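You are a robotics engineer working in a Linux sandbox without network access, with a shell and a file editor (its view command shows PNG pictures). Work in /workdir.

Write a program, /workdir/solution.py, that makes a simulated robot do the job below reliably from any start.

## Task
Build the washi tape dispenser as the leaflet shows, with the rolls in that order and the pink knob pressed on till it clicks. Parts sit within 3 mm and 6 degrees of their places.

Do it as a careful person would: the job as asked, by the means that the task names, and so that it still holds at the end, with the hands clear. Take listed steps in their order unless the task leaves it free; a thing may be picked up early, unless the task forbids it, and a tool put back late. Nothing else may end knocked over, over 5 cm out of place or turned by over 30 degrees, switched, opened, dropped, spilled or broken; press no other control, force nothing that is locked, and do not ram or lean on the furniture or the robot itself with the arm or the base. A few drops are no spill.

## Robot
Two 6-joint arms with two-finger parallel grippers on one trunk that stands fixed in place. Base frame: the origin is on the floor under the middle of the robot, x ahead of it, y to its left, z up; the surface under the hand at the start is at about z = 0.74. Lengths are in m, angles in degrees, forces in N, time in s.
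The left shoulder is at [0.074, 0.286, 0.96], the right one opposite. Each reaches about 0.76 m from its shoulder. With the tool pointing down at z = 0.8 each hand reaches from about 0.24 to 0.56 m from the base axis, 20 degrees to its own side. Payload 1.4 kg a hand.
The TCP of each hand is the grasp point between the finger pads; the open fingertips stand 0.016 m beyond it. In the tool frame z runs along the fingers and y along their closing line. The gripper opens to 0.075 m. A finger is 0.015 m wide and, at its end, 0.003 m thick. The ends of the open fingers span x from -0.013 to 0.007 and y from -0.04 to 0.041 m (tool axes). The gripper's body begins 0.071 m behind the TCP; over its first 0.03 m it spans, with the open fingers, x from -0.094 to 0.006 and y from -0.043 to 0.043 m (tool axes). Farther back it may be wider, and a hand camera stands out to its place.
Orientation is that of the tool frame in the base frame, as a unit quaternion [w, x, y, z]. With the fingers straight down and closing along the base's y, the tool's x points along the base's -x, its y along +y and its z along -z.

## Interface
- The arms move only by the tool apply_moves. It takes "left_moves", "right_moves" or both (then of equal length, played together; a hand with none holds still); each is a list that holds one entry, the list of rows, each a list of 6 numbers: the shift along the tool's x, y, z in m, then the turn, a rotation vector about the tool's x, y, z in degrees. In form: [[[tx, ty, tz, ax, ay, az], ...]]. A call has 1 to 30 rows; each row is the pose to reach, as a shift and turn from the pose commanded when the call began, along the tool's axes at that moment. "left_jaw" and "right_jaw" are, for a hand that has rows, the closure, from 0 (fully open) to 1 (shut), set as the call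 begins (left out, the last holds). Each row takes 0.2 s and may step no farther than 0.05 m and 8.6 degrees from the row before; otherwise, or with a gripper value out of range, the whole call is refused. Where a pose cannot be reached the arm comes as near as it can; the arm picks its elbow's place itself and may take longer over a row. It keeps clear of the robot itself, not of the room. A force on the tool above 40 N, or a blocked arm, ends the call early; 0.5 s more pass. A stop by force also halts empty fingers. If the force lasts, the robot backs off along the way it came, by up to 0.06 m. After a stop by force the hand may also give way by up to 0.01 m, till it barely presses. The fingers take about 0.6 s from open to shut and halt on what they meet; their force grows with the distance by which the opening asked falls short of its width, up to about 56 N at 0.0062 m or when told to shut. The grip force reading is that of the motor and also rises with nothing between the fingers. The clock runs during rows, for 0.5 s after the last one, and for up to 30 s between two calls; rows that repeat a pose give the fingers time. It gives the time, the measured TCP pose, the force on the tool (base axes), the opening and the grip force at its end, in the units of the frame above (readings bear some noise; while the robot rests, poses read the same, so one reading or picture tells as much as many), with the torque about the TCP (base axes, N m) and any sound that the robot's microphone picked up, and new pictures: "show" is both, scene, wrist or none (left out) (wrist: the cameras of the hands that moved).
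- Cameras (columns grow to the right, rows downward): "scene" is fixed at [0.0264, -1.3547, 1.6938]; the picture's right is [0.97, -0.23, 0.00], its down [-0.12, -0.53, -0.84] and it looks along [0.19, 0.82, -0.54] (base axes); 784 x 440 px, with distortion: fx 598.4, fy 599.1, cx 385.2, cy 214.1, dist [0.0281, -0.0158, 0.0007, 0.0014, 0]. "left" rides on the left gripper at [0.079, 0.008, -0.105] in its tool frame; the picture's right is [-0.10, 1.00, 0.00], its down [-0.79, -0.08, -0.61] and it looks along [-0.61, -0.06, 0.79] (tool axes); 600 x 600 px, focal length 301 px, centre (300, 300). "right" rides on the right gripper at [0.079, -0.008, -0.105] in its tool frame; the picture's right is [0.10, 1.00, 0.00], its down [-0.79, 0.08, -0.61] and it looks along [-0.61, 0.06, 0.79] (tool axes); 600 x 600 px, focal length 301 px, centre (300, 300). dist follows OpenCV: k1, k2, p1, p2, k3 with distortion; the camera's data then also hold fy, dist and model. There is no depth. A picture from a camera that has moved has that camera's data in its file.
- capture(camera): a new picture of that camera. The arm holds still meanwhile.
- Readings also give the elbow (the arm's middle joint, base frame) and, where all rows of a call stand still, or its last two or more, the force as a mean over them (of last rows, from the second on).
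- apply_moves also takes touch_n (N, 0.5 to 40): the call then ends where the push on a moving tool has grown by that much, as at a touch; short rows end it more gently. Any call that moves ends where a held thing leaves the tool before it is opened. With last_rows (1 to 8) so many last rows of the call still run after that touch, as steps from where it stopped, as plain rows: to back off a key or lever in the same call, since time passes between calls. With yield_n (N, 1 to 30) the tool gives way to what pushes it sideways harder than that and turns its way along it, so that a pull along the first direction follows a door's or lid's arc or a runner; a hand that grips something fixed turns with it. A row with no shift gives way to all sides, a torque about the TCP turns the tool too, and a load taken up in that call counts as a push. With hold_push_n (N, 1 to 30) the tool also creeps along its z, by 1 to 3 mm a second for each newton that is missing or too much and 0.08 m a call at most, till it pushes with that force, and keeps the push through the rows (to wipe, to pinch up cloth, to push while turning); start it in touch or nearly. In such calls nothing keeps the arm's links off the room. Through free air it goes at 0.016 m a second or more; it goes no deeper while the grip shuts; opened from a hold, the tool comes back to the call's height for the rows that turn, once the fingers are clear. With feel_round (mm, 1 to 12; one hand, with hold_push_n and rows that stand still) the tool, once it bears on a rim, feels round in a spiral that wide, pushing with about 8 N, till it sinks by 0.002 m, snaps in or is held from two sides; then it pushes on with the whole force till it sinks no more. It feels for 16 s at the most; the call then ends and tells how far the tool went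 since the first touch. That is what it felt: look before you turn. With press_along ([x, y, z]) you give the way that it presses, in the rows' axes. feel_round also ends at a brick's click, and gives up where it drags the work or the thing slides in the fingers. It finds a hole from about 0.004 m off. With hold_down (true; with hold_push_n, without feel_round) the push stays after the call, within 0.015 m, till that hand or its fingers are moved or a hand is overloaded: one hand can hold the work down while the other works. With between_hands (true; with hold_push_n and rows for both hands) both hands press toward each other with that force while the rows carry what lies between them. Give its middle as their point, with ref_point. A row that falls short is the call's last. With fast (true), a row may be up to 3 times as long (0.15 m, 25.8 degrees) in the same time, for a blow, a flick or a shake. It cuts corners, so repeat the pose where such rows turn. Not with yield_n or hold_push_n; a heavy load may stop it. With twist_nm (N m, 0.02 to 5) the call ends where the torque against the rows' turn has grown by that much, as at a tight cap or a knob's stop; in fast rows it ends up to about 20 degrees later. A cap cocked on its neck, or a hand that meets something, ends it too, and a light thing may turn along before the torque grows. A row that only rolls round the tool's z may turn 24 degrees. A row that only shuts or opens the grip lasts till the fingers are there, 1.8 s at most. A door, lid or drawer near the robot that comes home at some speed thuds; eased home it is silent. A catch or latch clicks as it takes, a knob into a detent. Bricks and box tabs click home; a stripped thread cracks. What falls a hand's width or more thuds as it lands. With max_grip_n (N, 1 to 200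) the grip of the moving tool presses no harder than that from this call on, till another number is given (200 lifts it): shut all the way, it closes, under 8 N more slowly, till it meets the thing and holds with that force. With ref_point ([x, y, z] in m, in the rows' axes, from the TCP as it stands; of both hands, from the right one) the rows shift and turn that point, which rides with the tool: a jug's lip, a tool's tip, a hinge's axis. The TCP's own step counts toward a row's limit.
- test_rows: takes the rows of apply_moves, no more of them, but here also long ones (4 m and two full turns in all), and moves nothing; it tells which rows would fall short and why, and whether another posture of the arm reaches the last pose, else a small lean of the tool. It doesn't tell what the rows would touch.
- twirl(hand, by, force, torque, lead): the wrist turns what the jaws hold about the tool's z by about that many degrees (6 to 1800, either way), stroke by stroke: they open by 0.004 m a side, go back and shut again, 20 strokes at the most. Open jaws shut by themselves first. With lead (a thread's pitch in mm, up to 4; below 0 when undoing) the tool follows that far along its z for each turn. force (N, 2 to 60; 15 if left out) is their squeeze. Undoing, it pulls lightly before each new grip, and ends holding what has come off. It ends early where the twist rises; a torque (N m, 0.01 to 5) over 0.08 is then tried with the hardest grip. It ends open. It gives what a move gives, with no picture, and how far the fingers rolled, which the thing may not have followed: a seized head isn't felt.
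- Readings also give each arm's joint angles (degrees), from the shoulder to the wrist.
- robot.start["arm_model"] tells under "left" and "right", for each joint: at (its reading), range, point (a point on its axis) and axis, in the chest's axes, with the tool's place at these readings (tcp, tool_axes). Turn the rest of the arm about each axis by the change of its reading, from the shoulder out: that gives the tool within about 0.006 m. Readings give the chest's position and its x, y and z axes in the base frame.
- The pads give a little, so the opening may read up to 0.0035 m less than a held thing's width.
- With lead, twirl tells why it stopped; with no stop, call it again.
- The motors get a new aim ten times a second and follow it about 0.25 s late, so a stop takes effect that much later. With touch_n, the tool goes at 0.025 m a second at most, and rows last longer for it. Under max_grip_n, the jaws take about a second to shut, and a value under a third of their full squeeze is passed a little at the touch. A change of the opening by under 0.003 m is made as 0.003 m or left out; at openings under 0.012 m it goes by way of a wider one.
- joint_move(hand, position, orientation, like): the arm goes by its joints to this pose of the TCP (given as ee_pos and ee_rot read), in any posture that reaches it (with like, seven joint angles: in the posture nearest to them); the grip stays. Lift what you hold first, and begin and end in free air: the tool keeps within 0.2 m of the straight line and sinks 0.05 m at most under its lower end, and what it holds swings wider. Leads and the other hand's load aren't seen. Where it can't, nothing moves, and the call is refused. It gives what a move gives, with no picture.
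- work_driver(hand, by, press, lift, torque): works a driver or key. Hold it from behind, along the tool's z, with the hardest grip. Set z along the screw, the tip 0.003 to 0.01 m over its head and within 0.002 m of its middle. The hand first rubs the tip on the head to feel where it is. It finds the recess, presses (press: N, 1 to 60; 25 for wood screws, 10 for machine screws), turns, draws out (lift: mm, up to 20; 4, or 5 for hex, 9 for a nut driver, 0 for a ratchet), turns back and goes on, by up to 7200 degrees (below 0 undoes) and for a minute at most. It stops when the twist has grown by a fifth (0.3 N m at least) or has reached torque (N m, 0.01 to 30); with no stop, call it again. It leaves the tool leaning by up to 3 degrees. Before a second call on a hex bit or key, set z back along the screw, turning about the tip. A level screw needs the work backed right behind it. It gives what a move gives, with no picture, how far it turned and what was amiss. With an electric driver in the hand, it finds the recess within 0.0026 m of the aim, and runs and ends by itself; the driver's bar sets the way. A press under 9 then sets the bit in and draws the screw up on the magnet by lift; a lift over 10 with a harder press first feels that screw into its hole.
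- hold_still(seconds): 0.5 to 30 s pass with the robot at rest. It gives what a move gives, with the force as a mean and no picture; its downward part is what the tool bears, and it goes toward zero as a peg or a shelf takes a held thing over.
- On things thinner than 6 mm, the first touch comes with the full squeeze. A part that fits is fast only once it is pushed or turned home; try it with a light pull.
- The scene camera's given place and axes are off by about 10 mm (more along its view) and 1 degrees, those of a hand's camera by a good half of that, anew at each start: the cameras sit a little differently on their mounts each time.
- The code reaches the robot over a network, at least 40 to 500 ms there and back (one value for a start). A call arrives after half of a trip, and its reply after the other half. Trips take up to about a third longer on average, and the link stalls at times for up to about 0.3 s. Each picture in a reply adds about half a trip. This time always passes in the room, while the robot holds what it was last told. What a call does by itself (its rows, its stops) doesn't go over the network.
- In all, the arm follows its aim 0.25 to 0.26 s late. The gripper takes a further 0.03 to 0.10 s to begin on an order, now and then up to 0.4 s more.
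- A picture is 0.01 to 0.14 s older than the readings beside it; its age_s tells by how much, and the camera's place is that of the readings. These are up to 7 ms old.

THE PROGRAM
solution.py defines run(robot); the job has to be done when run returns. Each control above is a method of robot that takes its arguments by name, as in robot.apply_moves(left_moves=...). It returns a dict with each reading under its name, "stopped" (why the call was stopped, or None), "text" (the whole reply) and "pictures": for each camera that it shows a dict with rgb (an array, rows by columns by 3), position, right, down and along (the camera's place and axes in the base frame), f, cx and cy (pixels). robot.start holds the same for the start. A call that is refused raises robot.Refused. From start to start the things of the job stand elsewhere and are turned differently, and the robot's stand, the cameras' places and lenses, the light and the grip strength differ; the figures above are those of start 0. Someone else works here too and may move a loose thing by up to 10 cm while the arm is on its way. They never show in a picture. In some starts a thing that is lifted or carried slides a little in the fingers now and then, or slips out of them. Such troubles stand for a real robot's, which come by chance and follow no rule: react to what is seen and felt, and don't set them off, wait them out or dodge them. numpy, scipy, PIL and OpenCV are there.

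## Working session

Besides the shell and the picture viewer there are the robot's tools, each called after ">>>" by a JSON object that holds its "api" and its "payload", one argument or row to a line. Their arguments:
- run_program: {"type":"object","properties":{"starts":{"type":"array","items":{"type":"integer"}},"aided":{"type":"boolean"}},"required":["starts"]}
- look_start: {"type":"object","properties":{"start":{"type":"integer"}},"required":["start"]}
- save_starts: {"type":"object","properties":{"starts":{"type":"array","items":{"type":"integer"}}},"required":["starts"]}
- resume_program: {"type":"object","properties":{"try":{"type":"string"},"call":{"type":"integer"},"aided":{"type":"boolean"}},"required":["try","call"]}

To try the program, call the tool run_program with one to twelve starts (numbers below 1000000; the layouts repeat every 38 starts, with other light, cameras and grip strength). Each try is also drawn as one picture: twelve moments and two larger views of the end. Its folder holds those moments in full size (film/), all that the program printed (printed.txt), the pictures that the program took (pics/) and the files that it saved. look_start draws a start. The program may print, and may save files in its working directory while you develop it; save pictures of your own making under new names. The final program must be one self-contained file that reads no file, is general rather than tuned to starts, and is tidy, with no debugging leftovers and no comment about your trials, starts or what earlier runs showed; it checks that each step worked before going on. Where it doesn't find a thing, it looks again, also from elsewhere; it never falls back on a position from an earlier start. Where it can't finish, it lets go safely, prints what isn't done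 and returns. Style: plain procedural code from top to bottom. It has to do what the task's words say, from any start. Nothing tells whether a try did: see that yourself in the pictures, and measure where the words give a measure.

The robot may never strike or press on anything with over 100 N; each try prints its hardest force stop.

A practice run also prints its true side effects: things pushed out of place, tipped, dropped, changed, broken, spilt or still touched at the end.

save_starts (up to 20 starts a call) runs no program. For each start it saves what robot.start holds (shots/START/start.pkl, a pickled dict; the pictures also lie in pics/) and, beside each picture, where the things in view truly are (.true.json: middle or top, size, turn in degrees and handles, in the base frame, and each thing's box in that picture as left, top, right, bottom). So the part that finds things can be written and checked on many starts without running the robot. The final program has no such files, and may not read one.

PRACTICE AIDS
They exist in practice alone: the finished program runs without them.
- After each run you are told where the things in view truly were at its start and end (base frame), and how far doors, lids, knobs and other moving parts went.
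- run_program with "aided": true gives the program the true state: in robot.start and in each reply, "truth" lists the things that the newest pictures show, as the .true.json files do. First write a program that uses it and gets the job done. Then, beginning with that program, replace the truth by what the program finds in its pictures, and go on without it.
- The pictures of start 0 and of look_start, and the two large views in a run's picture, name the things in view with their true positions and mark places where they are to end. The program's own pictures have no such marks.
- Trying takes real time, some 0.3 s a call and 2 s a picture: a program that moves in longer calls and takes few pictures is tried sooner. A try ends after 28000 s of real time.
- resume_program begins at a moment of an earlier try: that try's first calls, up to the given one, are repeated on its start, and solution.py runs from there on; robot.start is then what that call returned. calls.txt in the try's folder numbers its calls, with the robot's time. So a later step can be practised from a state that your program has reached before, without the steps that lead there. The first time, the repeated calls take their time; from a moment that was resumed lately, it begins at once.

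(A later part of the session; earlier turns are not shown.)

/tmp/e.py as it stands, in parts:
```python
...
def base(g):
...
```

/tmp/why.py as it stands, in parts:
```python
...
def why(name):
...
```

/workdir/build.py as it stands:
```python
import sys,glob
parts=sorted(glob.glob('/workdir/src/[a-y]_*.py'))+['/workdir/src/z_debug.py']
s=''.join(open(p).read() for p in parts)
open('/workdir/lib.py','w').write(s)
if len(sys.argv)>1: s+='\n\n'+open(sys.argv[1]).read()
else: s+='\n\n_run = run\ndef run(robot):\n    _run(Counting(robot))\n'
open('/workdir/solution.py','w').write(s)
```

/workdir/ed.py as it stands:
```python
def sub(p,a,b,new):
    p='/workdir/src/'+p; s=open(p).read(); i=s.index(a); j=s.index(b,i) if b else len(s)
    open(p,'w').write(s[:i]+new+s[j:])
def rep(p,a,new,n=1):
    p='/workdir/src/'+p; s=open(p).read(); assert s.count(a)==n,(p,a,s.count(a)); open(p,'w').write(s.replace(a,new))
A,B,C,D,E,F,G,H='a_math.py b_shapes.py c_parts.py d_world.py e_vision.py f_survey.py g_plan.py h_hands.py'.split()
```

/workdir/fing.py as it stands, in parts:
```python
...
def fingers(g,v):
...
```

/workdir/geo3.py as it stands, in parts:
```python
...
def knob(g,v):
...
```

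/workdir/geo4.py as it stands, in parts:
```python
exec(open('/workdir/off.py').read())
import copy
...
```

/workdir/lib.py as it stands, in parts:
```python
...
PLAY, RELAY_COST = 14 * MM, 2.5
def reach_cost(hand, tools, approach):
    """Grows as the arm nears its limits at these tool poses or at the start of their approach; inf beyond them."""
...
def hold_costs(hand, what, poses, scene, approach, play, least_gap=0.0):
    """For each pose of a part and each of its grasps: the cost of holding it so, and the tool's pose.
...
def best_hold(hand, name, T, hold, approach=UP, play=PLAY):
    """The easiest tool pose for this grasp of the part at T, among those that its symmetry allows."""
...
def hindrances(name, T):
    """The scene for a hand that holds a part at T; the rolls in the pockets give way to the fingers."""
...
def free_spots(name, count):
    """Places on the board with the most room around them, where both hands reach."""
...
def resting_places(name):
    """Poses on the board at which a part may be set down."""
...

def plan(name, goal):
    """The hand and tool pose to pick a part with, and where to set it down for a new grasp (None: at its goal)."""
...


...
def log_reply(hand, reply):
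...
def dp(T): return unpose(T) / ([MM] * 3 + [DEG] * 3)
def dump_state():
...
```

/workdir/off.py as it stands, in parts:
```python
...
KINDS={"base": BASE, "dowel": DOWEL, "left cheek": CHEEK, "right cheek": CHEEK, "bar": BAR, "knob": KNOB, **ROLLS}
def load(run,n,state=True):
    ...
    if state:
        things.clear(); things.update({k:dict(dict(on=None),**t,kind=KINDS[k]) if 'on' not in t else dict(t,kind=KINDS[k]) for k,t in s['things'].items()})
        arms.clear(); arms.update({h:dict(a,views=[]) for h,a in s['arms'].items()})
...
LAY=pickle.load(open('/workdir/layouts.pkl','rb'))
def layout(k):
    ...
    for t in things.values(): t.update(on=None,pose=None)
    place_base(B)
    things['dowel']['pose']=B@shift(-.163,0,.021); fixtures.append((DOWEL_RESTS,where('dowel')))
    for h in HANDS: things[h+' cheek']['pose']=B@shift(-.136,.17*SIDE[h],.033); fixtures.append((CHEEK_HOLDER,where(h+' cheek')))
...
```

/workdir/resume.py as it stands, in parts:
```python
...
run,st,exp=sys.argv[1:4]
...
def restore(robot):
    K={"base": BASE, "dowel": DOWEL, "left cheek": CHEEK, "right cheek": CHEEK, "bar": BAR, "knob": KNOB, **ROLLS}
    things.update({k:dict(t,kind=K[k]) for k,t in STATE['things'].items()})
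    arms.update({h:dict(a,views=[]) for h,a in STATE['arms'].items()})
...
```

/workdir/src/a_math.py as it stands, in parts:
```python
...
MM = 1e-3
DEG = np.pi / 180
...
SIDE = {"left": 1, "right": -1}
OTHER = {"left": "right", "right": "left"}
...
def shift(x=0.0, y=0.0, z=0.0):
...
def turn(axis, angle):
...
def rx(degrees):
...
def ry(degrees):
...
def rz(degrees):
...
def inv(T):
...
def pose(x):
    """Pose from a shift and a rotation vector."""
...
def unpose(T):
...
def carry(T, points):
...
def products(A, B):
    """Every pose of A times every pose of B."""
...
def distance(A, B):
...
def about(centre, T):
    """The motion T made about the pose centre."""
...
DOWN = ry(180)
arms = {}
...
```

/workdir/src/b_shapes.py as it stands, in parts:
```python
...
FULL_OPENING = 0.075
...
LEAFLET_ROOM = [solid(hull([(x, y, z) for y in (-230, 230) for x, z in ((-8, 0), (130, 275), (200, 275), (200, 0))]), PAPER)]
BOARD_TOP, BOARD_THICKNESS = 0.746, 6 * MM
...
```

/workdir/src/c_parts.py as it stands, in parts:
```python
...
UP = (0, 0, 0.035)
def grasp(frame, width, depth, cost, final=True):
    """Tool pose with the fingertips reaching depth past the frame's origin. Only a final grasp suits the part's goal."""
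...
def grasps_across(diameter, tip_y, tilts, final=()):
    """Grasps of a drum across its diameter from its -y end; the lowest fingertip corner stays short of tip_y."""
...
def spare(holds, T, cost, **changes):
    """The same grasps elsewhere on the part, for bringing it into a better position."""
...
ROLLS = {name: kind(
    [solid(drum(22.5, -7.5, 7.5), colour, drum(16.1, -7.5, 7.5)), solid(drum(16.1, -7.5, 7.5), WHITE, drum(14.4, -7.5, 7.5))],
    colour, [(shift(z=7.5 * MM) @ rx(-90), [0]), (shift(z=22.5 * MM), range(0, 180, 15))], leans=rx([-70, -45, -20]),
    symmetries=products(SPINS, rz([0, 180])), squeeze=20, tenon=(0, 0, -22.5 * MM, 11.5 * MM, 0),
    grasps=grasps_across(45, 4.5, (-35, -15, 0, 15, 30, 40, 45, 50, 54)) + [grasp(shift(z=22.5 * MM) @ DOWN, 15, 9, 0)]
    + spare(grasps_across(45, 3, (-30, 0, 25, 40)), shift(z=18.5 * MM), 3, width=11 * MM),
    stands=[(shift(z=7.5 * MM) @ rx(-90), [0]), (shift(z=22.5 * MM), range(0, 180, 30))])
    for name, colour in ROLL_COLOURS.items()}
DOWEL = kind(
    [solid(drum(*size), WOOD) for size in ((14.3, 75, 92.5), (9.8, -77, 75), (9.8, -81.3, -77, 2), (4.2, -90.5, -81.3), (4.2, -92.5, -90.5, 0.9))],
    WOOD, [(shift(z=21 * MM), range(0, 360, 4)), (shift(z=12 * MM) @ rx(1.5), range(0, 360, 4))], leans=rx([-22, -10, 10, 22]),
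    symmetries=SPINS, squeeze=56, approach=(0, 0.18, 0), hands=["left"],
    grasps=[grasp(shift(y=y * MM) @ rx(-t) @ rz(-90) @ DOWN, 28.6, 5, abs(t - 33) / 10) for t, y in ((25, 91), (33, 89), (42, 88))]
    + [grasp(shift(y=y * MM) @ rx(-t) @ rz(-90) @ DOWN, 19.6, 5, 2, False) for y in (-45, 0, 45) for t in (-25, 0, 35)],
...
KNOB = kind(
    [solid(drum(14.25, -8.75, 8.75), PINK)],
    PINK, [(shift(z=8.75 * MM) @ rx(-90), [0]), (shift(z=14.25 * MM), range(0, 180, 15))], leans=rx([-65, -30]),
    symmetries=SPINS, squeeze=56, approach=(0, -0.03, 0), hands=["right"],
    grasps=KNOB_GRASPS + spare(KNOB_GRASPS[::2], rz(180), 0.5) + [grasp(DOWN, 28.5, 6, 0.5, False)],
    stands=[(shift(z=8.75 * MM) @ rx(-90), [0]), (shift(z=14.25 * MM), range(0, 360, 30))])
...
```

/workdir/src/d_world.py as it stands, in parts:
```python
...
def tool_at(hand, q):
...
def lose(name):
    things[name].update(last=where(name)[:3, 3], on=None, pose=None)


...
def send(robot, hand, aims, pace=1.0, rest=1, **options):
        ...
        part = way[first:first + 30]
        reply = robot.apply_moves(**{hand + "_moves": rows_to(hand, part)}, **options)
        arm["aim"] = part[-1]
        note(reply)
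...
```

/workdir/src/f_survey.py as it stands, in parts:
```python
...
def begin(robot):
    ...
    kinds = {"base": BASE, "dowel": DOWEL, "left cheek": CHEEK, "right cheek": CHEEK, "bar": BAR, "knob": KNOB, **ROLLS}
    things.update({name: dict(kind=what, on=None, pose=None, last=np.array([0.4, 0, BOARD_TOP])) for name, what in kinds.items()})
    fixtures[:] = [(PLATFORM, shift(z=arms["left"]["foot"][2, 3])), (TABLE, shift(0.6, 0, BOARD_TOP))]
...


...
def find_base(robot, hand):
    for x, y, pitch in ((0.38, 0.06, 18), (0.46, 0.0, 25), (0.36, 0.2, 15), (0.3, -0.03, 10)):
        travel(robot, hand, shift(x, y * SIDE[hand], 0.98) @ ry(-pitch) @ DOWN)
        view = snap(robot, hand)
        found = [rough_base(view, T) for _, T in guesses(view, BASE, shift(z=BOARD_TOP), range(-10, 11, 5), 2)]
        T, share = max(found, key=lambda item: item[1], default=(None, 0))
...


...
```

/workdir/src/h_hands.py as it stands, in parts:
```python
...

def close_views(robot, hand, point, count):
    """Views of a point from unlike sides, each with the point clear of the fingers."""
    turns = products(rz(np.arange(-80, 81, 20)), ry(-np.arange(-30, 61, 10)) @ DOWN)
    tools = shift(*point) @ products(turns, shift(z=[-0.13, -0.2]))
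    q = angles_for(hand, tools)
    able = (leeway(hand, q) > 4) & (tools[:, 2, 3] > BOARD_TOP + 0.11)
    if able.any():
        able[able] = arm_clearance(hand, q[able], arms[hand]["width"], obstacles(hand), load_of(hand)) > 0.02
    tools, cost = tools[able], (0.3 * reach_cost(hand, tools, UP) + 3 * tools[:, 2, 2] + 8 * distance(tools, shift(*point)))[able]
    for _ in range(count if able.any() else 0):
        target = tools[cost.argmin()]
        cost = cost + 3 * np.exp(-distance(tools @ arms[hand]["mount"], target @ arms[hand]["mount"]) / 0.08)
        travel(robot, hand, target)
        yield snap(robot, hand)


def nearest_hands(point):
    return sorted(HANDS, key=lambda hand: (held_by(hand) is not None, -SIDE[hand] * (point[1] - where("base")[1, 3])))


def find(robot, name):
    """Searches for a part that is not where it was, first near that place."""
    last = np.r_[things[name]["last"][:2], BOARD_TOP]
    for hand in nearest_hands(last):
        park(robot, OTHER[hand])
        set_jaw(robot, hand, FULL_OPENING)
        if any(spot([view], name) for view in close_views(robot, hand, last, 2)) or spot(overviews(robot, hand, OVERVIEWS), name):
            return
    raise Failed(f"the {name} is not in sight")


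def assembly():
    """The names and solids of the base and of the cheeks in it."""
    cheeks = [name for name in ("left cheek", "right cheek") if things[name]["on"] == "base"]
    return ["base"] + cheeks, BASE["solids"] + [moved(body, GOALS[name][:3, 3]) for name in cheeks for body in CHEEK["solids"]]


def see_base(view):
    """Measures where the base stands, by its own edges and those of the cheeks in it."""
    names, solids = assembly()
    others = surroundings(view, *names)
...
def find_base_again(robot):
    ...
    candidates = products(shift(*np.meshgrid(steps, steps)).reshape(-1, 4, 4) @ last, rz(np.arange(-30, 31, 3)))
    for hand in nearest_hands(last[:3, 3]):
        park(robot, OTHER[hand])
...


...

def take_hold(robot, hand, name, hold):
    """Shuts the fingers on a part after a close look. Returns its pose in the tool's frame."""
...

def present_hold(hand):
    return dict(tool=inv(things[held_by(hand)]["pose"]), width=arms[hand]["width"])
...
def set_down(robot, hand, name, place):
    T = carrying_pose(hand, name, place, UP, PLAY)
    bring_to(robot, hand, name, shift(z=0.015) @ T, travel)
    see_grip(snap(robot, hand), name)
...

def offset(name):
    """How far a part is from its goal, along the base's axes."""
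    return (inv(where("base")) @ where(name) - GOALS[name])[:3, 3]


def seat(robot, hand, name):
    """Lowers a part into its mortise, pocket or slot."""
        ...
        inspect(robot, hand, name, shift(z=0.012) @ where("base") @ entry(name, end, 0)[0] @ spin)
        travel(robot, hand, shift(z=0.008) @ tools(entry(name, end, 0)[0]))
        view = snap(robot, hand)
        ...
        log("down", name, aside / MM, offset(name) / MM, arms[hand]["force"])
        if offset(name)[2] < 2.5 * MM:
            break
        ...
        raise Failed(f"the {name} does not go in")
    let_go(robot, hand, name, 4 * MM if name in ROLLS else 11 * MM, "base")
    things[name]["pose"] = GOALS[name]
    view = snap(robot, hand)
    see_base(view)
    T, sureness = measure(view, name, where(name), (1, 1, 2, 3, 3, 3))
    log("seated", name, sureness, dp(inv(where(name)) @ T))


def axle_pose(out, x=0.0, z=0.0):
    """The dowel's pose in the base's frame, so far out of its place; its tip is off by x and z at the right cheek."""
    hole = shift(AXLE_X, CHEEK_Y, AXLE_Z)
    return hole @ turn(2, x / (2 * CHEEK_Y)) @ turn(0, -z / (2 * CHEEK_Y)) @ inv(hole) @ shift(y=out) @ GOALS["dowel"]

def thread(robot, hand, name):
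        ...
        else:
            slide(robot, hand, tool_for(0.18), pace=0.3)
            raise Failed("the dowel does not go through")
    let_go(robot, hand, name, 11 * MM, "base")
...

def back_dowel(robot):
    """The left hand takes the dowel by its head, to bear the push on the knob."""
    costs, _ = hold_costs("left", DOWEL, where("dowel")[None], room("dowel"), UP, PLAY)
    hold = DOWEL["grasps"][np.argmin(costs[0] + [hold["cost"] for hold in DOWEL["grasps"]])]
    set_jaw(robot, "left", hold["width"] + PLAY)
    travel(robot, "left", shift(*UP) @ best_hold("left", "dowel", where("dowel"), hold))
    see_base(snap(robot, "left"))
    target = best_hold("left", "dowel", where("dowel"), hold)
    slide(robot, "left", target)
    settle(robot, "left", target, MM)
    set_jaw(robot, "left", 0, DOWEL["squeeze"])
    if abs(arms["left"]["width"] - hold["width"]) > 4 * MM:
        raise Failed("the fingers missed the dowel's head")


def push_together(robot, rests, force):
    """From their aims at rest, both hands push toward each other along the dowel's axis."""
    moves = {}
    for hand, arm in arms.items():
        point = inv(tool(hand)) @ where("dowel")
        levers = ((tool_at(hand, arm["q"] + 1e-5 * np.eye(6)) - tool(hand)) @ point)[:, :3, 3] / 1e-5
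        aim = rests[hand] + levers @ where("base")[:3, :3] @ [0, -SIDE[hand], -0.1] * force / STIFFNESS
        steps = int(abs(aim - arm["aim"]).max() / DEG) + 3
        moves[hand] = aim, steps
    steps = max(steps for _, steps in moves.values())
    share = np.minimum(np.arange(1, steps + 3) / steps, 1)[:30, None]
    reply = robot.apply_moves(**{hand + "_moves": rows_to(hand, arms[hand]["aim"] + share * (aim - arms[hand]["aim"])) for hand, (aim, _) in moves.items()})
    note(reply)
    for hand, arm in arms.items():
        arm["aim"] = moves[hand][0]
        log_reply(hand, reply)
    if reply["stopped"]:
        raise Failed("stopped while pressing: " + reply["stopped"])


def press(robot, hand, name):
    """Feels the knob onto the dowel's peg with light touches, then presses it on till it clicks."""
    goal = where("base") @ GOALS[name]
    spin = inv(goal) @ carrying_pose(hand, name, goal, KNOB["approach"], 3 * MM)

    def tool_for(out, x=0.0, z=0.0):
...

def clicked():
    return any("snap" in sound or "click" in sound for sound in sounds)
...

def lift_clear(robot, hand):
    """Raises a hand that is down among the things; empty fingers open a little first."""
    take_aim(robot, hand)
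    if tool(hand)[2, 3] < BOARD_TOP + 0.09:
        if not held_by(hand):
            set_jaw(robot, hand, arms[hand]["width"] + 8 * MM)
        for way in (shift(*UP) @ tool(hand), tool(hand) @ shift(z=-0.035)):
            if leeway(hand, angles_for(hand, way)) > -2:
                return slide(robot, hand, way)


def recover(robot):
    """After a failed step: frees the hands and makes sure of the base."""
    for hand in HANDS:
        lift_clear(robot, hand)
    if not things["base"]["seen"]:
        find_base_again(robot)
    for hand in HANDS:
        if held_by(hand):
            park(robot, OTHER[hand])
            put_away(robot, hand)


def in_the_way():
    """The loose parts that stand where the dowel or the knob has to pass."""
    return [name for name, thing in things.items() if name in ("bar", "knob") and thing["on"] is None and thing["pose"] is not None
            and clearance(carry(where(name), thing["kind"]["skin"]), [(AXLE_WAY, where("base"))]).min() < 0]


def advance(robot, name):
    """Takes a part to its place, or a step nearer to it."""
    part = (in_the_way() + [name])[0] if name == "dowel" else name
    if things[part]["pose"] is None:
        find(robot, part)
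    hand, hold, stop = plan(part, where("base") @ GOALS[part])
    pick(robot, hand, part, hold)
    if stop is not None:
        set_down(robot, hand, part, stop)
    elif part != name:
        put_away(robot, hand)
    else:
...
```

```bash
cd /workdir && cat > /tmp/e2.py <<'EOF'
exec(open('/workdir/ed.py').read())
rep(C,"+ [grasp(DOWN, 28.5, 6, 0.5, False)],","+ spare(grasps_across(28.5, 6, (90,)), shift(), 0.5),")
rep(C,"shift(z=18.5 * MM), 3, width=11 * MM),","shift(z=18.5 * MM), 3, width=11 * MM)\n    + spare(grasps_across(45, 6, (75, 90, 110)), shift(), 1),")
rep(F,"""        travel(robot, hand, shift(x, y * SIDE[hand], 0.98) @ ry(-pitch) @ DOWN)
        view = snap(robot, hand)
""","""        view = look_from(robot, hand, shift(x, y * SIDE[hand], 0.98) @ ry(-pitch) @ DOWN)
        if view is None:
            continue
""")
rep(F,"last=np.array([0.4, 0, BOARD_TOP])) for name, what in kinds.items()})","last=shift(0.4, 0, BOARD_TOP), tried=[]) for name, what in kinds.items()})")
rep(D,"last=where(name)[:3, 3], on=None","last=where(name), on=None")
rep(D,"""        reply = robot.apply_moves(**{hand + "_moves": rows_to(hand, part)}, **options)
""","""        reply = robot.apply_moves(**{hand + "_moves": rows_to(hand, part)}, **options)
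""")
sub(G,"def plan(",None,'''def askew_grasp(name):
    """The hand and grasp for a part that no plain grasp reaches: the fingers may lean, stand skew or stay higher."""
    what, T, scene = things[name]["kind"], where(name), room(name)
    best_cost, best = np.inf, None
    for hold in what["grasps"]:
        plain = T @ what["symmetries"] @ hold["tool"]
        plain = plain[(plain[:, 2, 2] < -0.3) & (abs(plain[:, 2, 1]) < 0.7)]
        tips = shift(*(plain @ shift(z=0.012))[:, :3, 3].T) @ turn(2, np.arctan2(-plain[:, 0, 1], plain[:, 1, 1]))
        twists = [(lean, 0) for lean in ((0, 8, 18, 28, 38) if hold["width"] < 0.02 else (0, 8))]
        twists += [(0, skew) for skew in (15, 25, 35) if name == "bar"]
        for lean, skew in twists if len(plain) else ():
            width = hold["width"] / np.cos(skew * DEG) + 0.012 * np.tan((lean + skew) * DEG)
            for up in (0, 3 * MM, 6 * MM):
                tools = np.concatenate([about(tips, shift(z=up) @ rx(s * lean) @ rz(s * skew)) @ plain for s in (1, -1)])
                for hand in HANDS:
                    cost = reach_cost(hand, tools, UP) + (lean + skew) / 10 + up / (4 * MM) + 1.5 * things[name]["tried"].count((hand, lean + skew))
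                    able = np.flatnonzero(cost < best_cost)
                    if len(able):
                        gap = arm_clearance(hand, angles_for(hand, tools[able]), width + 9 * MM, scene)
                        cost = cost[able] + np.where(gap > -6 * MM, 2 * np.exp(-np.maximum(gap, -6 * MM) / (3 * MM)), np.inf)
                        if cost.min() < best_cost:
                            k = able[cost.argmin()]
                            best_cost, best = cost.min(), (hand, dict(
                                hold, tool=inv(T) @ tools[k], aligned=inv(T) @ shift(z=up) @ plain[k % len(plain)], opening=width + 9 * MM,
                                retreat=-0.035 * tools[k, :3, 2], key=lean + skew))
                            LAST = (lean, skew, up / MM, gap[cost.argmin()] / MM, hold["width"] / MM)
    if best is None:
        raise Failed(f"the {name} is out of reach")
    log("askew", name, best[0], best_cost, *LAST)
    return best


def plan(name):
    """The hand and grasp to pick a part with, and where to set it down for a new grasp (None: at its goal)."""
    what, goal, scene = things[name]["kind"], where("base") @ GOALS[name], room(name)
    prices = np.array([hold["cost"] for hold in what["grasps"]])
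    picks, tools, onward, stops = {}, {}, {}, {hand: [None] * len(prices) for hand in HANDS}
    for hand in HANDS:
        (picks[hand],), (tools[hand],) = hold_costs(hand, what, where(name)[None], scene, UP, PLAY)
        picks[hand] += [0.7 * things[name]["tried"].count((hand, g)) for g in range(len(prices))]
        onward[hand] = hold_costs(hand, what, goal[None], hindrances(name, goal), what["approach"], 3 * MM)[0][0] + prices
        onward[hand][[hand not in what["hands"] or not hold["final"] for hold in what["grasps"]]] = np.inf
    if min((picks[hand] + onward[hand]).min() for hand in HANDS) > RELAY_COST:
        places = resting_places(name)
        there = {hand: hold_costs(hand, what, places, scene, UP, PLAY)[0] for hand in HANDS}
        for _ in range(2):
            remaining = RELAY_COST + np.min([(there[hand] + onward[hand]).min(1) for hand in HANDS], 0)
            for hand in HANDS:
                relayed = there[hand] + remaining[:, None] + prices
                for g in np.flatnonzero(relayed.min(0) < onward[hand]):
                    onward[hand][g], stops[hand][g] = relayed[:, g].min(), places[relayed[:, g].argmin()]
    hand = min(HANDS, key=lambda hand: (picks[hand] + onward[hand]).min())
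    g = (picks[hand] + onward[hand]).argmin()
    log("plan", name, hand, g, picks[hand][g], onward[hand][g], None if stops[hand][g] is None else unpose(stops[hand][g]) / ([MM] * 3 + [DEG] * 3))
    if not np.isfinite(picks[hand][g] + onward[hand][g]):
        return *askew_grasp(name), None
    hold = what["grasps"][g]
    return hand, dict(hold, tool=inv(where(name)) @ tools[hand][g], opening=hold["width"] + PLAY, retreat=UP, key=g), stops[hand][g]


def shut_in(name):
    """Whether a loose part near the base will be hard to get at once the parts before it are in place."""
    if distance(where(name), where("base")) > 0.22 or where(name)[0, 3] < where("base")[0, 3]:
        return False
    earlier = list(GOALS)[:list(GOALS).index(name)]
    scenes = room(name), room(name, *earlier) + [(things[key]["kind"]["solids"], where("base") @ GOALS[key]) for key in earlier]
    what = things[name]["kind"]
    now, later = [min((hold_costs(hand, what, where(name)[None], scene, UP, PLAY)[0][0] + [hold["cost"] for hold in what["grasps"]]).min()
                      for hand in HANDS) for scene in scenes]
    return later > now + 2 or later == np.inf


def in_the_way(name):
    """The loose parts to move first: those that would be shut in, and those where the dowel or the knob has to pass."""
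    loose = [key for key in GOALS if key != name and things[key]["on"] is None and things[key]["pose"] is not None]
    return [key for key in loose if things[key]["tried"] == [] and shut_in(key)
            or name == "dowel" and clearance(carry(where(key), things[key]["kind"]["skin"]), [(AXLE_WAY, where("base"))]).min() < 0]
''')
sub(H,"def close_views(","def assembly(",'''def close_views(robot, hand, point, count):
    """Views of a point from unlike sides, each with the point clear of the fingers."""
    turns = products(rz(np.arange(-80, 81, 20)), ry(-np.arange(-30, 61, 10)) @ DOWN)
    tools = shift(*point) @ products(turns, shift(z=[-0.13, -0.2]))
    q = angles_for(hand, tools)
    able = (leeway(hand, q) > 4) & (tools[:, 2, 3] > BOARD_TOP + 0.11)
    if able.any():
        able[able] = arm_clearance(hand, q[able], arms[hand]["width"], obstacles(hand), load_of(hand)) > 0.02
    tools, cost = tools[able], (0.3 * reach_cost(hand, tools, UP) + 3 * tools[:, 2, 2] + 8 * distance(tools, shift(*point)))[able]
    views = []
    for _ in range(count if able.any() else 0):
        target = tools[cost.argmin()]
        cost = cost + 3 * np.exp(-distance(tools @ arms[hand]["mount"], target @ arms[hand]["mount"]) / 0.08)
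        views.append(look_from(robot, hand, target))
    return [view for view in views if view is not None]


def nearest_hands(T):
    return sorted(HANDS, key=lambda hand: (held_by(hand) is not None, -SIDE[hand] * (T - where("base"))[1, 3]))


def agreed(views, name, T):
    """A pose near T that suits several views, and how sure that is."""
    for view in views + views[:1]:
        fitted, sureness = measure(view, name, T, (6, 6, 6, 8, 8, 8), search=True)
        T = fitted if sureness > 0.3 else T
    return np.mean(sorted(measure(view, name, T, (1.5, 1.5, 1.5, 1, 1, 1))[1] for view in views)[-2:]), T


def pin_down(robot, hand, name, T):
    """Looks closely around the pose T for a part, however it lies. Returns those views; its pose is noted if it shows."""
    what = things[name]["kind"]
    views = close_views(robot, hand, np.r_[T[:2, 3], BOARD_TOP], 3)
    best_sureness = 0.55
    for stage in range(3 if len(views) > 1 else 0):
        if stage == 0:
            candidates = [T, where("base") @ GOALS[name]]
        else:
            rests, heights = (what["rests"], [0]) if stage == 1 else (what["rests"] + what["leans"], [0, 0.016, 0.03, 0.055])
            candidates = [U for _, U in sightings(views, name, rests, heights)[:6]]
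        for sureness, U in [agreed(views, name, U) for U in candidates]:
            log("agreed", name, stage, sureness, dp(U))
            if sureness > best_sureness:
                best_sureness, things[name]["pose"] = sureness, U
        if best_sureness > 0.75:
            break
    return views


def find(robot, name):
    """Searches for a part that is not where it was: near that place first, then all over the table."""
    thing = things[name]
    for hand in nearest_hands(thing["last"]):
        park(robot, OTHER[hand])
        set_jaw(robot, hand, FULL_OPENING)
        views = pin_down(robot, hand, name, thing["last"])
        if thing["pose"] is None:
            views += overviews(robot, hand)
            for _, T in sightings(views, name, thing["kind"]["rests"] + thing["kind"]["leans"])[:2]:
                if thing["pose"] is None:
                    pin_down(robot, hand, name, T)
        if thing["pose"] is not None:
            return
    raise Failed(f"the {name} is not in sight")


''')
rep(H,"nearest_hands(last[:3, 3])","nearest_hands(last)")
sub(H,"def take_hold(","def present_hold(",'''def look_before_grasp(robot, hand, name, hold):
    """Brings the open fingers over a part and measures where it is."""
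    set_jaw(robot, hand, hold["opening"])
    planned = where(name)
    for _ in range(3):
        expected = where(name)
        travel(robot, hand, shift(*hold["retreat"]) @ expected @ hold["tool"])
        view = snap(robot, hand)
        T, sureness = measure(view, name, expected, (5, 5, 1.5, 4, 4, 5), search=True)
        if sureness < 0.5:
            lose(name)
            raise Failed(f"the {name} is not where it was")
        record(name, T)
        if name == "knob" and hole_in_sight(view, T) == ((inv(T) @ view["camera"])[1, 3] < 0):
            record(name, T @ rz(180))
            raise Failed("the knob lies the other way round")
        if distance(T, planned) > 0.014:
            raise Failed(f"the {name} has moved")
        if distance(T, expected) < 5 * MM:
            return


def pick(robot, hand, name, hold):
    park(robot, OTHER[hand])
    things[name]["tried"].append((hand, hold["key"]))
    look_before_grasp(robot, hand, name, hold)
    target = where(name) @ hold["tool"]
    slide(robot, hand, target)
    settle(robot, hand, target, 1.6 * MM, 2)
    log("at grasp", dp(inv(target) @ tool(hand)))
    set_jaw(robot, hand, 0, things[name]["kind"]["squeeze"])
    width = arms[hand]["width"]
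    log("width", width / MM, hold["width"] / MM)
    if not hold["width"] - 5 * MM < width < (hold["opening"] - 2 * MM if "aligned" in hold else hold["width"] + 3 * MM):
        lose(name)
        raise Failed(f"the fingers missed the {name}")
    x, _, z, _, pitch, _ = unpose(inv(tool(hand)) @ target)
    grip = inv(hold["aligned"] if "aligned" in hold and width < hold["width"] + 2 * MM else hold["tool"])
    things[name].update(on=hand, width=width, pose=pose([x, 0, z, 0, pitch, 0]) @ grip)
    draw_off(robot, hand)
    slide(robot, hand, shift(*hold["retreat"]) @ tool(hand))


def offset(name):
    """How far a part is from its goal, along the base's axes."""
    return (inv(where("base")) @ where(name) - GOALS[name])[:3, 3]


def draw_off(robot, hand):
    """If the hand has the dowel or the knob part of the way on, it draws it off along the axle."""
    name = held_by(hand)
    if name in ("dowel", "knob"):
        x, y, z = offset(name)
        out = things[name]["kind"]["approach"][1]
        if np.hypot(x, z) < 0.015 and -0.3 < y / out < 0.97:
            slide(robot, hand, shift(*where("base")[:3, :3] @ [0, out - y, 0]) @ tool(hand), pace=0.2)


''')
rep(H,'''def offset(name):
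    """How far a part is from its goal, along the base's axes."""
    return (inv(where("base")) @ where(name) - GOALS[name])[:3, 3]


def seat(''','''def is_seated(name):
    """Whether a part stands in its mortise, pocket or slot."""
    X = inv(where("base")) @ where(name)
    return np.linalg.norm(offset(name)) < 3.5 * MM and abs(X[1, 1]) > 0.988 and (name in ROLLS or X[2, 2] > 0.988)


def seat(''')
rep(H,"bring_to(robot, hand, name, shift(z=0.015) @ T, travel)","bring_to(robot, hand, name, shift(z=0.015) @ T, come_down)")
rep(H,"travel(robot, hand, shift(z=0.008) @ tools(entry(name, end, 0)[0]))","come_down(robot, hand, shift(z=0.008) @ tools(entry(name, end, 0)[0]))")
rep(H,"if offset(name)[2] < 2.5 * MM:","if offset(name)[2] < 4 * MM:")
rep(H,"""    log("seated", name, sureness, dp(inv(where(name)) @ T))
""","""    log("seated", name, sureness, dp(inv(where(name)) @ T))
    record(name, T)
    if sureness < 0.35 or not is_seated(name):
        lose(name)
        raise Failed(f"the {name} is not in its place")
    things[name].update(on="base", pose=GOALS[name])
""")
rep(H,"""11 * MM, "base")
    things[name]["pose"] = GOALS[name]
    view = snap(robot, hand)
    see_base(view)
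""","""11 * MM, "base")
    things[name]["pose"] = GOALS[name]
    view = snap(robot, hand)
    see_base(view)
""")
rep(H,"""            slide(robot, hand, tool_for(0.18), pace=0.3)
            raise Failed("the dowel does not go through")""","""            raise Failed("the dowel does not go through")""")
sub(H,"def back_dowel(","def clicked(",'''def back_dowel(robot):
    """The left hand takes the dowel by its head and holds it home, to bear the push on the knob."""
    holds = [hold for hold in DOWEL["grasps"] if hold["final"]]
    costs, _ = hold_costs("left", dict(DOWEL, grasps=holds), where("dowel")[None], room("dowel"), UP, PLAY)
    hold = holds[np.argmin(costs[0] + [hold["cost"] for hold in holds])]
    set_jaw(robot, "left", hold["width"] + PLAY)
    travel(robot, "left", shift(*UP) @ best_hold("left", "dowel", where("dowel"), hold))
    view = snap(robot, "left")
    see_base(view)
    T, sureness = measure(view, "dowel", where("dowel"), (0.7, 5, 0.7, 0.5, 0.1, 0.5), search=True)
    out = max(0, (T - where("dowel"))[1, 3]) * (sureness > 0.4)
    home = best_hold("left", "dowel", where("dowel"), hold)
    slide(robot, "left", shift(y=out) @ home)
    settle(robot, "left", shift(y=out) @ home, MM)
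    set_jaw(robot, "left", 0, DOWEL["squeeze"])
    if abs(arms["left"]["width"] - hold["width"]) > 4 * MM:
        raise Failed("the fingers missed the dowel's head")
    if out > 2 * MM:
        slide(robot, "left", home, pace=0.1)


def push_together(robot, rests, force):
    """From their aims at rest, both hands push toward each other along the dowel's axis. False if they were stopped."""
    aims = {}
    for hand, arm in arms.items():
        point = inv(tool(hand)) @ where("dowel")
        levers = ((tool_at(hand, arm["q"] + 1e-5 * np.eye(6)) - tool(hand)) @ point)[:, :3, 3] / 1e-5
        aims[hand] = rests[hand] + levers @ where("base")[:3, :3] @ [0, -SIDE[hand], -0.1] * force / STIFFNESS
    steps = min(28, 3 + int(max(abs(aims[hand] - arms[hand]["aim"]).max() for hand in HANDS) / DEG))
    shares = np.minimum(np.arange(1, steps + 3) / steps, 1)[:, None]
    reply = robot.apply_moves(**{hand + "_moves": rows_to(hand, arm["aim"] + shares * (aims[hand] - arm["aim"])) for hand, arm in arms.items()})
    note(reply)
    for hand, arm in arms.items():
        arm["aim"] = aims[hand]
        log_reply(hand, reply)
        if reply["stopped"]:
            take_aim(robot, hand)
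    return not reply["stopped"]


def press(robot, hand, name):
    """Brings the knob onto the dowel's peg and presses it on till it clicks.

    Tilted, the knob wipes down over the peg's tip till the tip drops into its hole. Then it is set straight.
    """
    goal = where("base") @ GOALS[name]
    spin = inv(goal) @ carrying_pose(hand, name, goal, KNOB["approach"], 3 * MM)
    mouth = GOALS[name] @ shift(y=8.75 * MM)

    def tool_for(x, out, z, tilt):
        return where("base") @ shift(x * MM, -out * MM, z * MM) @ about(mouth, rx(-tilt)) @ GOALS[name] @ spin @ inv(things[name]["pose"])

    inspect(robot, hand, name, shift(0, -0.03, 0.02) @ goal @ spin)
    come_down(robot, hand, tool_for(0, 27, 0, 0))
    back_dowel(robot)
    backing = tool("left")
    sounds.clear()
    for x in (0, 0, 2, -2, 3.5, -3.5):
        slide(robot, hand, tool_for(0, 24, 0, 0), pace=0.3)
        view = snap(robot, hand)
        see_base(view)
        see_grip(view, name)
        way = angles_for(hand, np.array([tool_for(x, *stage) for stage in ((19, 6, 12), (14, 6, 12), (5, 6, 12), (4, -6, 12), (2, -3, 0), (1, 0, 0))]))
        follow(robot, hand, way[:2], pace=0.3)
        follow(robot, hand, way[2:], pace=0.05)
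        log("peck", x, offset(name) / MM, (tool("left") - backing)[1, 3] / MM)
        if offset(name)[1] - (tool("left") - backing)[1, 3] > -3.5 * MM:
            rests = {side: arms[side]["aim"] for side in HANDS}
            for force in range(8, 33, 4):
                if not push_together(robot, rests, force) or clicked():
                    break
                log("push", force, offset(name) / MM, arms["left"]["force"], arms["right"]["force"])
            push_together(robot, rests, 0)
        if clicked():
            break
    else:
        raise Failed("the knob does not click on")
    let_go(robot, hand, name, PLAY, "base")
    things[name]["pose"] = GOALS[name]
    lift_clear(robot, "left")


''')
sub(H,"def lift_clear(",None,'''def lift_clear(robot, hand):
    """Raises a hand that is down among the things; fingers that carry nothing open a little first."""
    take_aim(robot, hand)
    if tool(hand)[2, 3] < BOARD_TOP + 0.09:
        if not held_by(hand):
            set_jaw(robot, hand, arms[hand]["width"] + 8 * MM)
        draw_off(robot, hand)
        for way in (shift(*UP) @ tool(hand), tool(hand) @ shift(z=-0.035)):
            if leeway(hand, angles_for(hand, way)) > -2:
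                return slide(robot, hand, way)


def recover(robot):
    """After a failed step: frees the hands and makes sure of the base."""
    for hand in sorted(HANDS, key=lambda hand: held_by(hand) is None):
        lift_clear(robot, hand)
    if not things["base"]["seen"]:
        find_base_again(robot)
    for hand in HANDS:
        if held_by(hand):
            park(robot, OTHER[hand])
            put_away(robot, hand)


def advance(robot, name):
    """Takes a part to its place, or a step nearer to it."""
    part = (in_the_way(name) + [name])[0]
    if things[part]["pose"] is None:
        find(robot, part)
        if "tenon" in things[part]["kind"] and is_seated(part):
            things[part].update(on="base", pose=GOALS[part])
            return
    hand, hold, stop = plan(part)
    pick(robot, hand, part, hold)
    if stop is not None:
        set_down(robot, hand, part, stop)
    elif part != name or "aligned" in hold:
        put_away(robot, hand)
    else:
        {"dowel": thread, "knob": press}.get(name, seat)(robot, hand, name)


def install(robot, name):
    trouble = None
    for _ in range(16):
        try:
            if trouble:
                recover(robot)
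            trouble = None
            advance(robot, name)
        except (Failed, robot.Refused) as why:
            log("FAILED", why)
            trouble = why
        if things[name]["on"] == "base" and not trouble:
            return dump_state()
    raise Failed(trouble or f"the {name} does not get to its place")


def withdraw(robot):
    """Sets down what the hands still hold and parks them."""
    for step in (lift_clear, put_away, put_away, park):
        for hand in HANDS:
            try:
                if step is not put_away or held_by(hand):
                    step(robot, hand)
            except (Failed, robot.Refused) as why:
                log("FAILED", why)
                continue


def run(robot):
    begin(robot)
    try:
        survey(robot)
        dump_state()
        for name in GOALS:
            install(robot, name)
    except (Failed, robot.Refused) as why:
        log("GAVE UP", why)
        print(f"Stopped, as {why}. Not in place:", ", ".join(name for name in GOALS if things[name]["on"] != "base"))
    withdraw(robot)
''')
EOF
python3 /tmp/e2.py && python3 build.py && python3 - <<'EOF'
s=open('/workdir/off.py').read()
s=s.replace("things.update({k:dict(dict(on=None),**t,kind=KINDS[k]) if 'on' not in t else dict(t,kind=KINDS[k]) for k,t in s['things'].items()})","things.update({k:dict(dict(on=None,tried=[])|t,kind=KINDS[k]) for k,t in s['things'].items()})")
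s=s.replace("    place_base(B)\n","    place_base(B); fixtures[3:]=[(LEAFLET_ROOM,B@shift(0.16,0,-.006))]\n")
open('/workdir/off.py','w').write(s)
s=open('/workdir/resume.py').read()
s=s.replace("{k:dict(t,kind=K[k])","{k:dict(dict(tried=[])|t,kind=K[k])")
open('/workdir/resume.py','w').write(s)
EOF
cat > /tmp/plan.py <<'EOF'
exec(open('/workdir/off.py').read())
def log(*a):
    global LASTP; LASTP=a
for k in (map(int,sys.argv[1:]) if sys.argv[1:] else sorted(LAY)):
    layout(k); out=[]; t0=time.time()
    for name,G in GOALS.items():
        if things[name]['pose'] is None: continue
        s=name[:3]+':'
        for i in range(6):
            part=(in_the_way(name)+[name])[0]
            if part!=name: s+='['+part+']'
            try: hand,hold,stop=plan(part)
            except Failed: s+='FAIL'; break
            things[part]['tried'].append((hand,-1))
            if 'aligned' in hold: s+='ASKEW'+str([x if isinstance(x,str) else round(float(x),1) for x in LASTP[2:]]); record(part,resting_places(part)[0]); continue
            s+=f"{hand[0].upper()}{LASTP[3]}"
            if stop is None and part==name: s+=f"({LASTP[4]:.0f},{LASTP[5]:.0f})"; break
            s+=f"({LASTP[4]:.0f})>"; record(part,stop if stop is not None else resting_places(part)[0])
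        record(name,where('base')@G,'base'); out.append(s)
    print(k,' '.join(out),f"{time.time()-t0:.0f}s",flush=True)
EOF
(python3 /tmp/plan.py 4 6 9 17 19 > /tmp/p1.txt 2>&1 &) ; python3 /tmp/plan.py 23 28 29 3 > /tmp/p2.txt 2>&1; sleep 45; cat /tmp/p1.txt /tmp/p2.txt
```

```text
4 lef:L5(0,0) rig:R3(0,0) red:R0(1)>L9(0,3) ora:L7(1)>L9(0,0) yel:R0(2)>R9(0,0) gre:L7(0)>R9(1,0) blu:R5(5)>L0(1)>R9(0,0) pur:L0(1)>R9(0,3) dow:L2(0,2) kno:R6(0,2) bar:R16(0,2) 19s
6 lef:L1(0,1) rig:R1(0,1) red:R0(1)>L9(0,1) ora:L7(1)>L9(0,0) yel:L7(1)>L9(0,0) gre:L7(0)>L9(0,0) blu:R7(1)>R9(0,0) pur:R7(1)>R9(0,1) dow:L1(0,2) kno:R1(1)>R5(0,2) bar:ASKEW['right', 15.4, 0.0, 35.0, 3.0, -4.8, 33.5]L14(0,1) 21s
9 lef:L3(0,0) rig:R3(0,0) red:L6(1)>L0(1)>L9(0,3) ora:L7(1)>L9(0,0) yel:R7(1)>R9(0,0) gre:L7(0)>L9(0,0) blu:R7(1)>R9(0,0) pur:R7(0)>R9(0,2) dow:L1(0,2) kno:R5(0,2) bar:R15(0,1) 19s
17 lef:L3(0,0) rig:R3(0,0) red:R7(1)>R9(0,3) ora:L0(1)>R9(0,0) yel:R7(1)>R9(0,0) gre:L7(1)>L9(0,0) blu:R7(1)>R9(0,0) pur:L0(1)>R9(0,1) dow:L1(0,2) kno:R5(0,2) bar:R30(2)>R22(1,2) 21s
19 lef:L3(0,0) rig:R3(0,0) red:R0(0)>L9(0,1) ora:R7(2)>R9(0,0) yel:R7(0)>R9(0,0) gre:L0(1)>R9(0,0) blu:R7(1)>R9(0,0) pur:L0(1)>L9(0,1) dow:L1(0,2) kno:R7(0,3) bar:L42(3)>R16(0,2) 16s
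23 lef:[green]ASKEW['left', 4.4, 8.0, 0.0, 3.0, 0.1, 45.0]L4(0,0) rig:ASKEW['right', 0.0, 0.0, 0.0, 0.0, 22.3, 10.0]ASKEW['left', 0.0, 0.0, 0.0, 0.0, 16.2, 10.0]ASKEW['left', 0.0, 0.0, 0.0, 0.0, 16.2, 10.0]ASKEW['left', 0.0, 0.0, 0.0, 0.0, 16.2, 10.0]ASKEW['left', 0.0, 0.0, 0.0, 0.0, 16.2, 10.0]ASKEW['left', 0.0, 0.0, 0.0, 0.0, 16.2, 10.0] red:R0(2)>L9(0,3) ora:L0(1)>L9(1,0) yel:R0(2)>L9(0,0) gre:R7(0)>R9(0)>L9(0,0) blu:R0(1)>L9(0,0) pur:L7(1)>R0(1)>L9(0,3) dow:L1(0,3) kno:R7(0,2) bar:L29(0,6) 20s
28 lef:L1(0,0) rig:L1(0,2) red:R7(1)>L9(0,1) ora:L0(1)>R9(0,0) yel:R7(1)>R9(0,0) gre:L0(2)>R9(0,0) blu:R7(1)>R9(0,0) pur:L0(1)>R9(0,1) dow:L1(0,3) kno:R7(1,4) bar:L29(0,4) 17s
29 lef:[bar]ASKEW['left', 3.2, 28.0, 0.0, 0.0, 6.6, 14.0]L5(0,1) rig:R5(0,0) red:ASKEW['right', 0.2, 0.0, 0.0, 0.0, 8.0, 45.0]ASKEW['right', 0.1, 0.0, 0.0, 0.0, 8.3, 11.0]ASKEW['right', 0.1, 0.0, 0.0, 0.0, 8.3, 11.0]ASKEW['right', 0.1, 0.0, 0.0, 0.0, 8.3, 11.0]ASKEW['right', 0.1, 0.0, 0.0, 0.0, 8.3, 11.0]ASKEW['right', 0.1, 0.0, 0.0, 0.0, 8.3, 11.0] ora:ASKEW['left', 0.2, 0.0, 0.0, 0.0, 7.8, 11.0]ASKEW['left', 0.1, 0.0, 0.0, 0.0, 8.3, 11.0]ASKEW['left', 0.1, 0.0, 0.0, 0.0, 8.3, 11.0]ASKEW['left', 0.1, 0.0, 0.0, 0.0, 8.3, 11.0]ASKEW['left', 0.1, 0.0, 0.0, 0.0, 8.3, 11.0]ASKEW['left', 0.1, 0.0, 0.0, 0.0, 8.3, 11.0] yel:ASKEW['right', 0.2, 0.0, 0.0, 0.0, 7.8, 11.0]ASKEW['left', 0.1, 0.0, 0.0, 0.0, 8.3, 11.0]ASKEW['left', 0.1, 0.0, 0.0, 0.0, 8.3, 11.0]ASKEW['left', 0.1, 0.0, 0.0, 0.0, 8.3, 11.0]ASKEW['left', 0.1, 0.0, 0.0, 0.0, 8.3, 11.0]ASKEW['left', 0.1, 0.0, 0.0, 0.0, 8.3, 11.0] gre:ASKEW['left', 0.7, 0.0, 0.0, 0.0, 4.3, 45.0]ASKEW['left', 0.1, 0.0, 0.0, 0.0, 8.3, 11.0]ASKEW['left', 0.1, 0.0, 0.0, 0.0, 8.3, 11.0]ASKEW['left', 0.1, 0.0, 0.0, 0.0, 8.3, 11.0]ASKEW['left', 0.1, 0.0, 0.0, 0.0, 8.3, 11.0]ASKEW['left',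 0.1, 0.0, 0.0, 0.0, 8.3, 11.0] blu:R8(3)>R9(0,1) pur:L0(2)>R9(0,3) dow:L2(0,2) kno:R7(0,2) bar:ASKEW['right', 0.1, 0.0, 0.0, 0.0, 26.5, 33.5]ASKEW['left', 0.2, 0.0, 0.0, 0.0, 20.4, 14.0]ASKEW['left', 0.2, 0.0, 0.0, 0.0, 20.4, 14.0]ASKEW['left', 0.2, 0.0, 0.0, 0.0, 20.4, 14.0]ASKEW['left', 0.2, 0.0, 0.0, 0.0, 20.4, 14.0]ASKEW['left', 0.2, 0.0, 0.0, 0.0, 20.4, 14.0] 49s
3 lef:L3(0,0) rig:R3(0,0) red:R0(2)>L9(0,3) ora:L7(1)>L9(0,0) yel:R0(1)>L9(0,0) gre:L7(1)>L9(0,0) blu:L7(1)>L9(0,0) pur:L7(1)>R9(1,2) dow:[bar]R15(0)>L1(0,2) kno:R5(0,2) bar:L16(0,2) 18s
```

```bash
cd /workdir && cat > /tmp/d.py <<'EOF'
exec(open('/tmp/why.py').read())
VERB=True
layout(29); print(dp(where('base')))
P=resting_places('bar'); print(dp(P[0])); record('bar',P[0])
for n in ('left cheek','right cheek'): record(n,where('base')@GOALS[n],'base')
print(free_spots('red',8)/MM, len(resting_places('red')))
try: plan('red')
except Failed: pass
record('red',where('base')@GOALS['red']); why('red')
layout(23); print(dp(where('base'))); P=resting_places('green'); print(dp(P[0])); record('green',P[0])
record('right cheek',where('base')@GOALS['right cheek']); why('right cheek')
EOF
python3 /tmp/d.py | cut -c1-150 | head -70
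```

```text
[626. -19. 746.   0.   0.   0.]
[520.   0. 811.  90.   0.   0.]
[[ 460. -300.  746.]
 [ 550.  225.  746.]
 [ 520. -120.  746.]
 [ 520. -300.  746.]
 [ 535.  -60.  746.]
 [ 550.   15.  746.]
 [ 490. -255.  746.]
 [ 475.  105.  746.]] 46
plan red left 0 inf inf None
askew red right 0.18 0 0 0.0 7.99 45.0
red [640.1  33.5 784.4   0.    0.    0. ]
  left 0 4 [-1.5 -2.9 -5.1] cost 0.7 left cheek [-14.74  75.21  39.26  33.1  -48.98 -68.01]
  left 1 2 [-24.3 -25.7] cost 0.5 table [-11.05  72.8   63.05 -10.16 -67.4  -64.41]
  left 4 3 [-22.3 -26.1 -30.9] cost 0.8 table [ -9.06  83.69  44.5   10.3  -54.67 103.64]
  left 5 3 [-10.3 -11.7 -15.7] cost 0.7 board [-10.46  75.67  54.65  10.41 -44.02 102.63]
  left 6 3 [ -4.1 -10.2 -11.4] cost 0.6 left cheek [-11.38  72.48  58.15  10.92 -38.57 102.62]
  left 7 3 [ -3.3  -5.1 -12.5] cost 0.6 base [-12.44  69.75  60.83  11.74 -33.04 102.86]
  left 8 4 [ -3.3  -4.9 -11.9] cost 0.6 base [-13.38  67.87  62.4   12.64 -28.57 103.19]
  left 9 3 [ -3.7 -11.7 -18.3] cost 0.1 left cheek [-29.43  61.93  59.11  17.9   20.33  21.75]
  left 10 4 [ -5.4  -7.8 -11.3] cost 0.2 left cheek [-13.84  69.44  55.04  20.95 -54.09 -66.8 ]
  left 12 2 [-16.3 -22.7] cost 0.7 table [ -8.36  87.63  40.84  -3.51 -58.57 101.37]
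  left 13 3 [-6.2 -6.8 -6.8] cost 0.6 left cheek [-10.01  79.72  43.73  17.61 -44.31 102.15]
  left 14 6 [ -2.8  -8.4 -12.1] cost 1.0 base [-19.58  62.98  62.49  21.6   -4.71 106.93]
  left 15 7 [-2.1 -2.7 -7.5] cost 1.8 base [-24.45  65.58  52.9   33.8   11.94 111.49]
  left 16 6 [ -3.3 -10.9 -12.9] cost 0.1 bar [-26.61  65.48  53.44  25.92  -5.47 -67.07]
  right 0 3 [-10.4 -10.8 -13.9] cost 0.2 right cheek [22.36 68.78 59.09  2.86 40.42 64.35]
  right 1 2 [-24.3 -25.7] cost 0.3 table [ 17.76  77.09  55.88 -14.76  61.69  56.15]
  right 4 3 [-22.3 -26.1 -31.1] cost 1.8 table [  15.66   88.73   35.13    8.53   50.03 -111.34]
  right 5 3 [-12.5 -13.8 -16. ] cost 0.9 base [  17.69   76.23   60.94  -12.85   36.28 -105.46]
  right 6 3 [-14.8 -14.9 -15.4] cost 0.8 base [  18.77   72.96   65.12  -12.58   30.57 -105.32]
  right 7 3 [-12.1 -15.1 -15.3] cost 1.3 base [  19.19   74.53   51.44   13.2    28.76 -108.95]
  right 8 4 [-10.2 -14.7 -14.8] cost 1.3 right cheek [  20.14   72.94   52.4    14.94   24.37 -109.1 ]
  right 9 2 [-11.7 -18.3] cost 0.1 bar [ 37.65  64.75  64.65  -3.3  -31.94 -21.09]
  right 10 3 [-9.8 -9.8 -9.8] cost 0.2 right cheek [ 21.42  67.63  69.17 -18.08  42.62  69.46]
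  right 12 3 [-37.6 -43.1 -55. ] cost 2.4 table [  15.4    88.44   42.09   -1.05   54.85 -113.54]
  right 13 4 [-14.  -15.3 -21.3] cost 1.4 base [  17.51   76.47   56.35    3.21   39.34 -109.69]
  right 14 4 [ -2.8  -8.8 -13.5] cost 2.0 base [  26.1    71.21   45.98   29.6     1.14 -112.4 ]
  right 15 5 [ -7.5 -10.1 -12. ] cost 2.6 bar [  32.61   65.35   62.36   12.18  -22.4  -114.34]
  right 16 4 [-12.1 -12.4 -13.4] cost 0.2 bar [ 37.72  72.32  80.18 -47.81 -16.54  80.49]
[626.  81. 746.   0.   0.   0.]
[520.    0.  753.5 -90.   -0.   -0. ]
right cheek [640.1   8.  784.4   0.    0.    0. ]
  left 18 1 [15.] cost 0.2 dowel [-31.7   66.36  50.3   22.94  21.81  23.59]
  right 18 1 [15.] cost 0.4 dowel [ 33.08  69.85  43.28  26.91 -22.7  -24.73]
```

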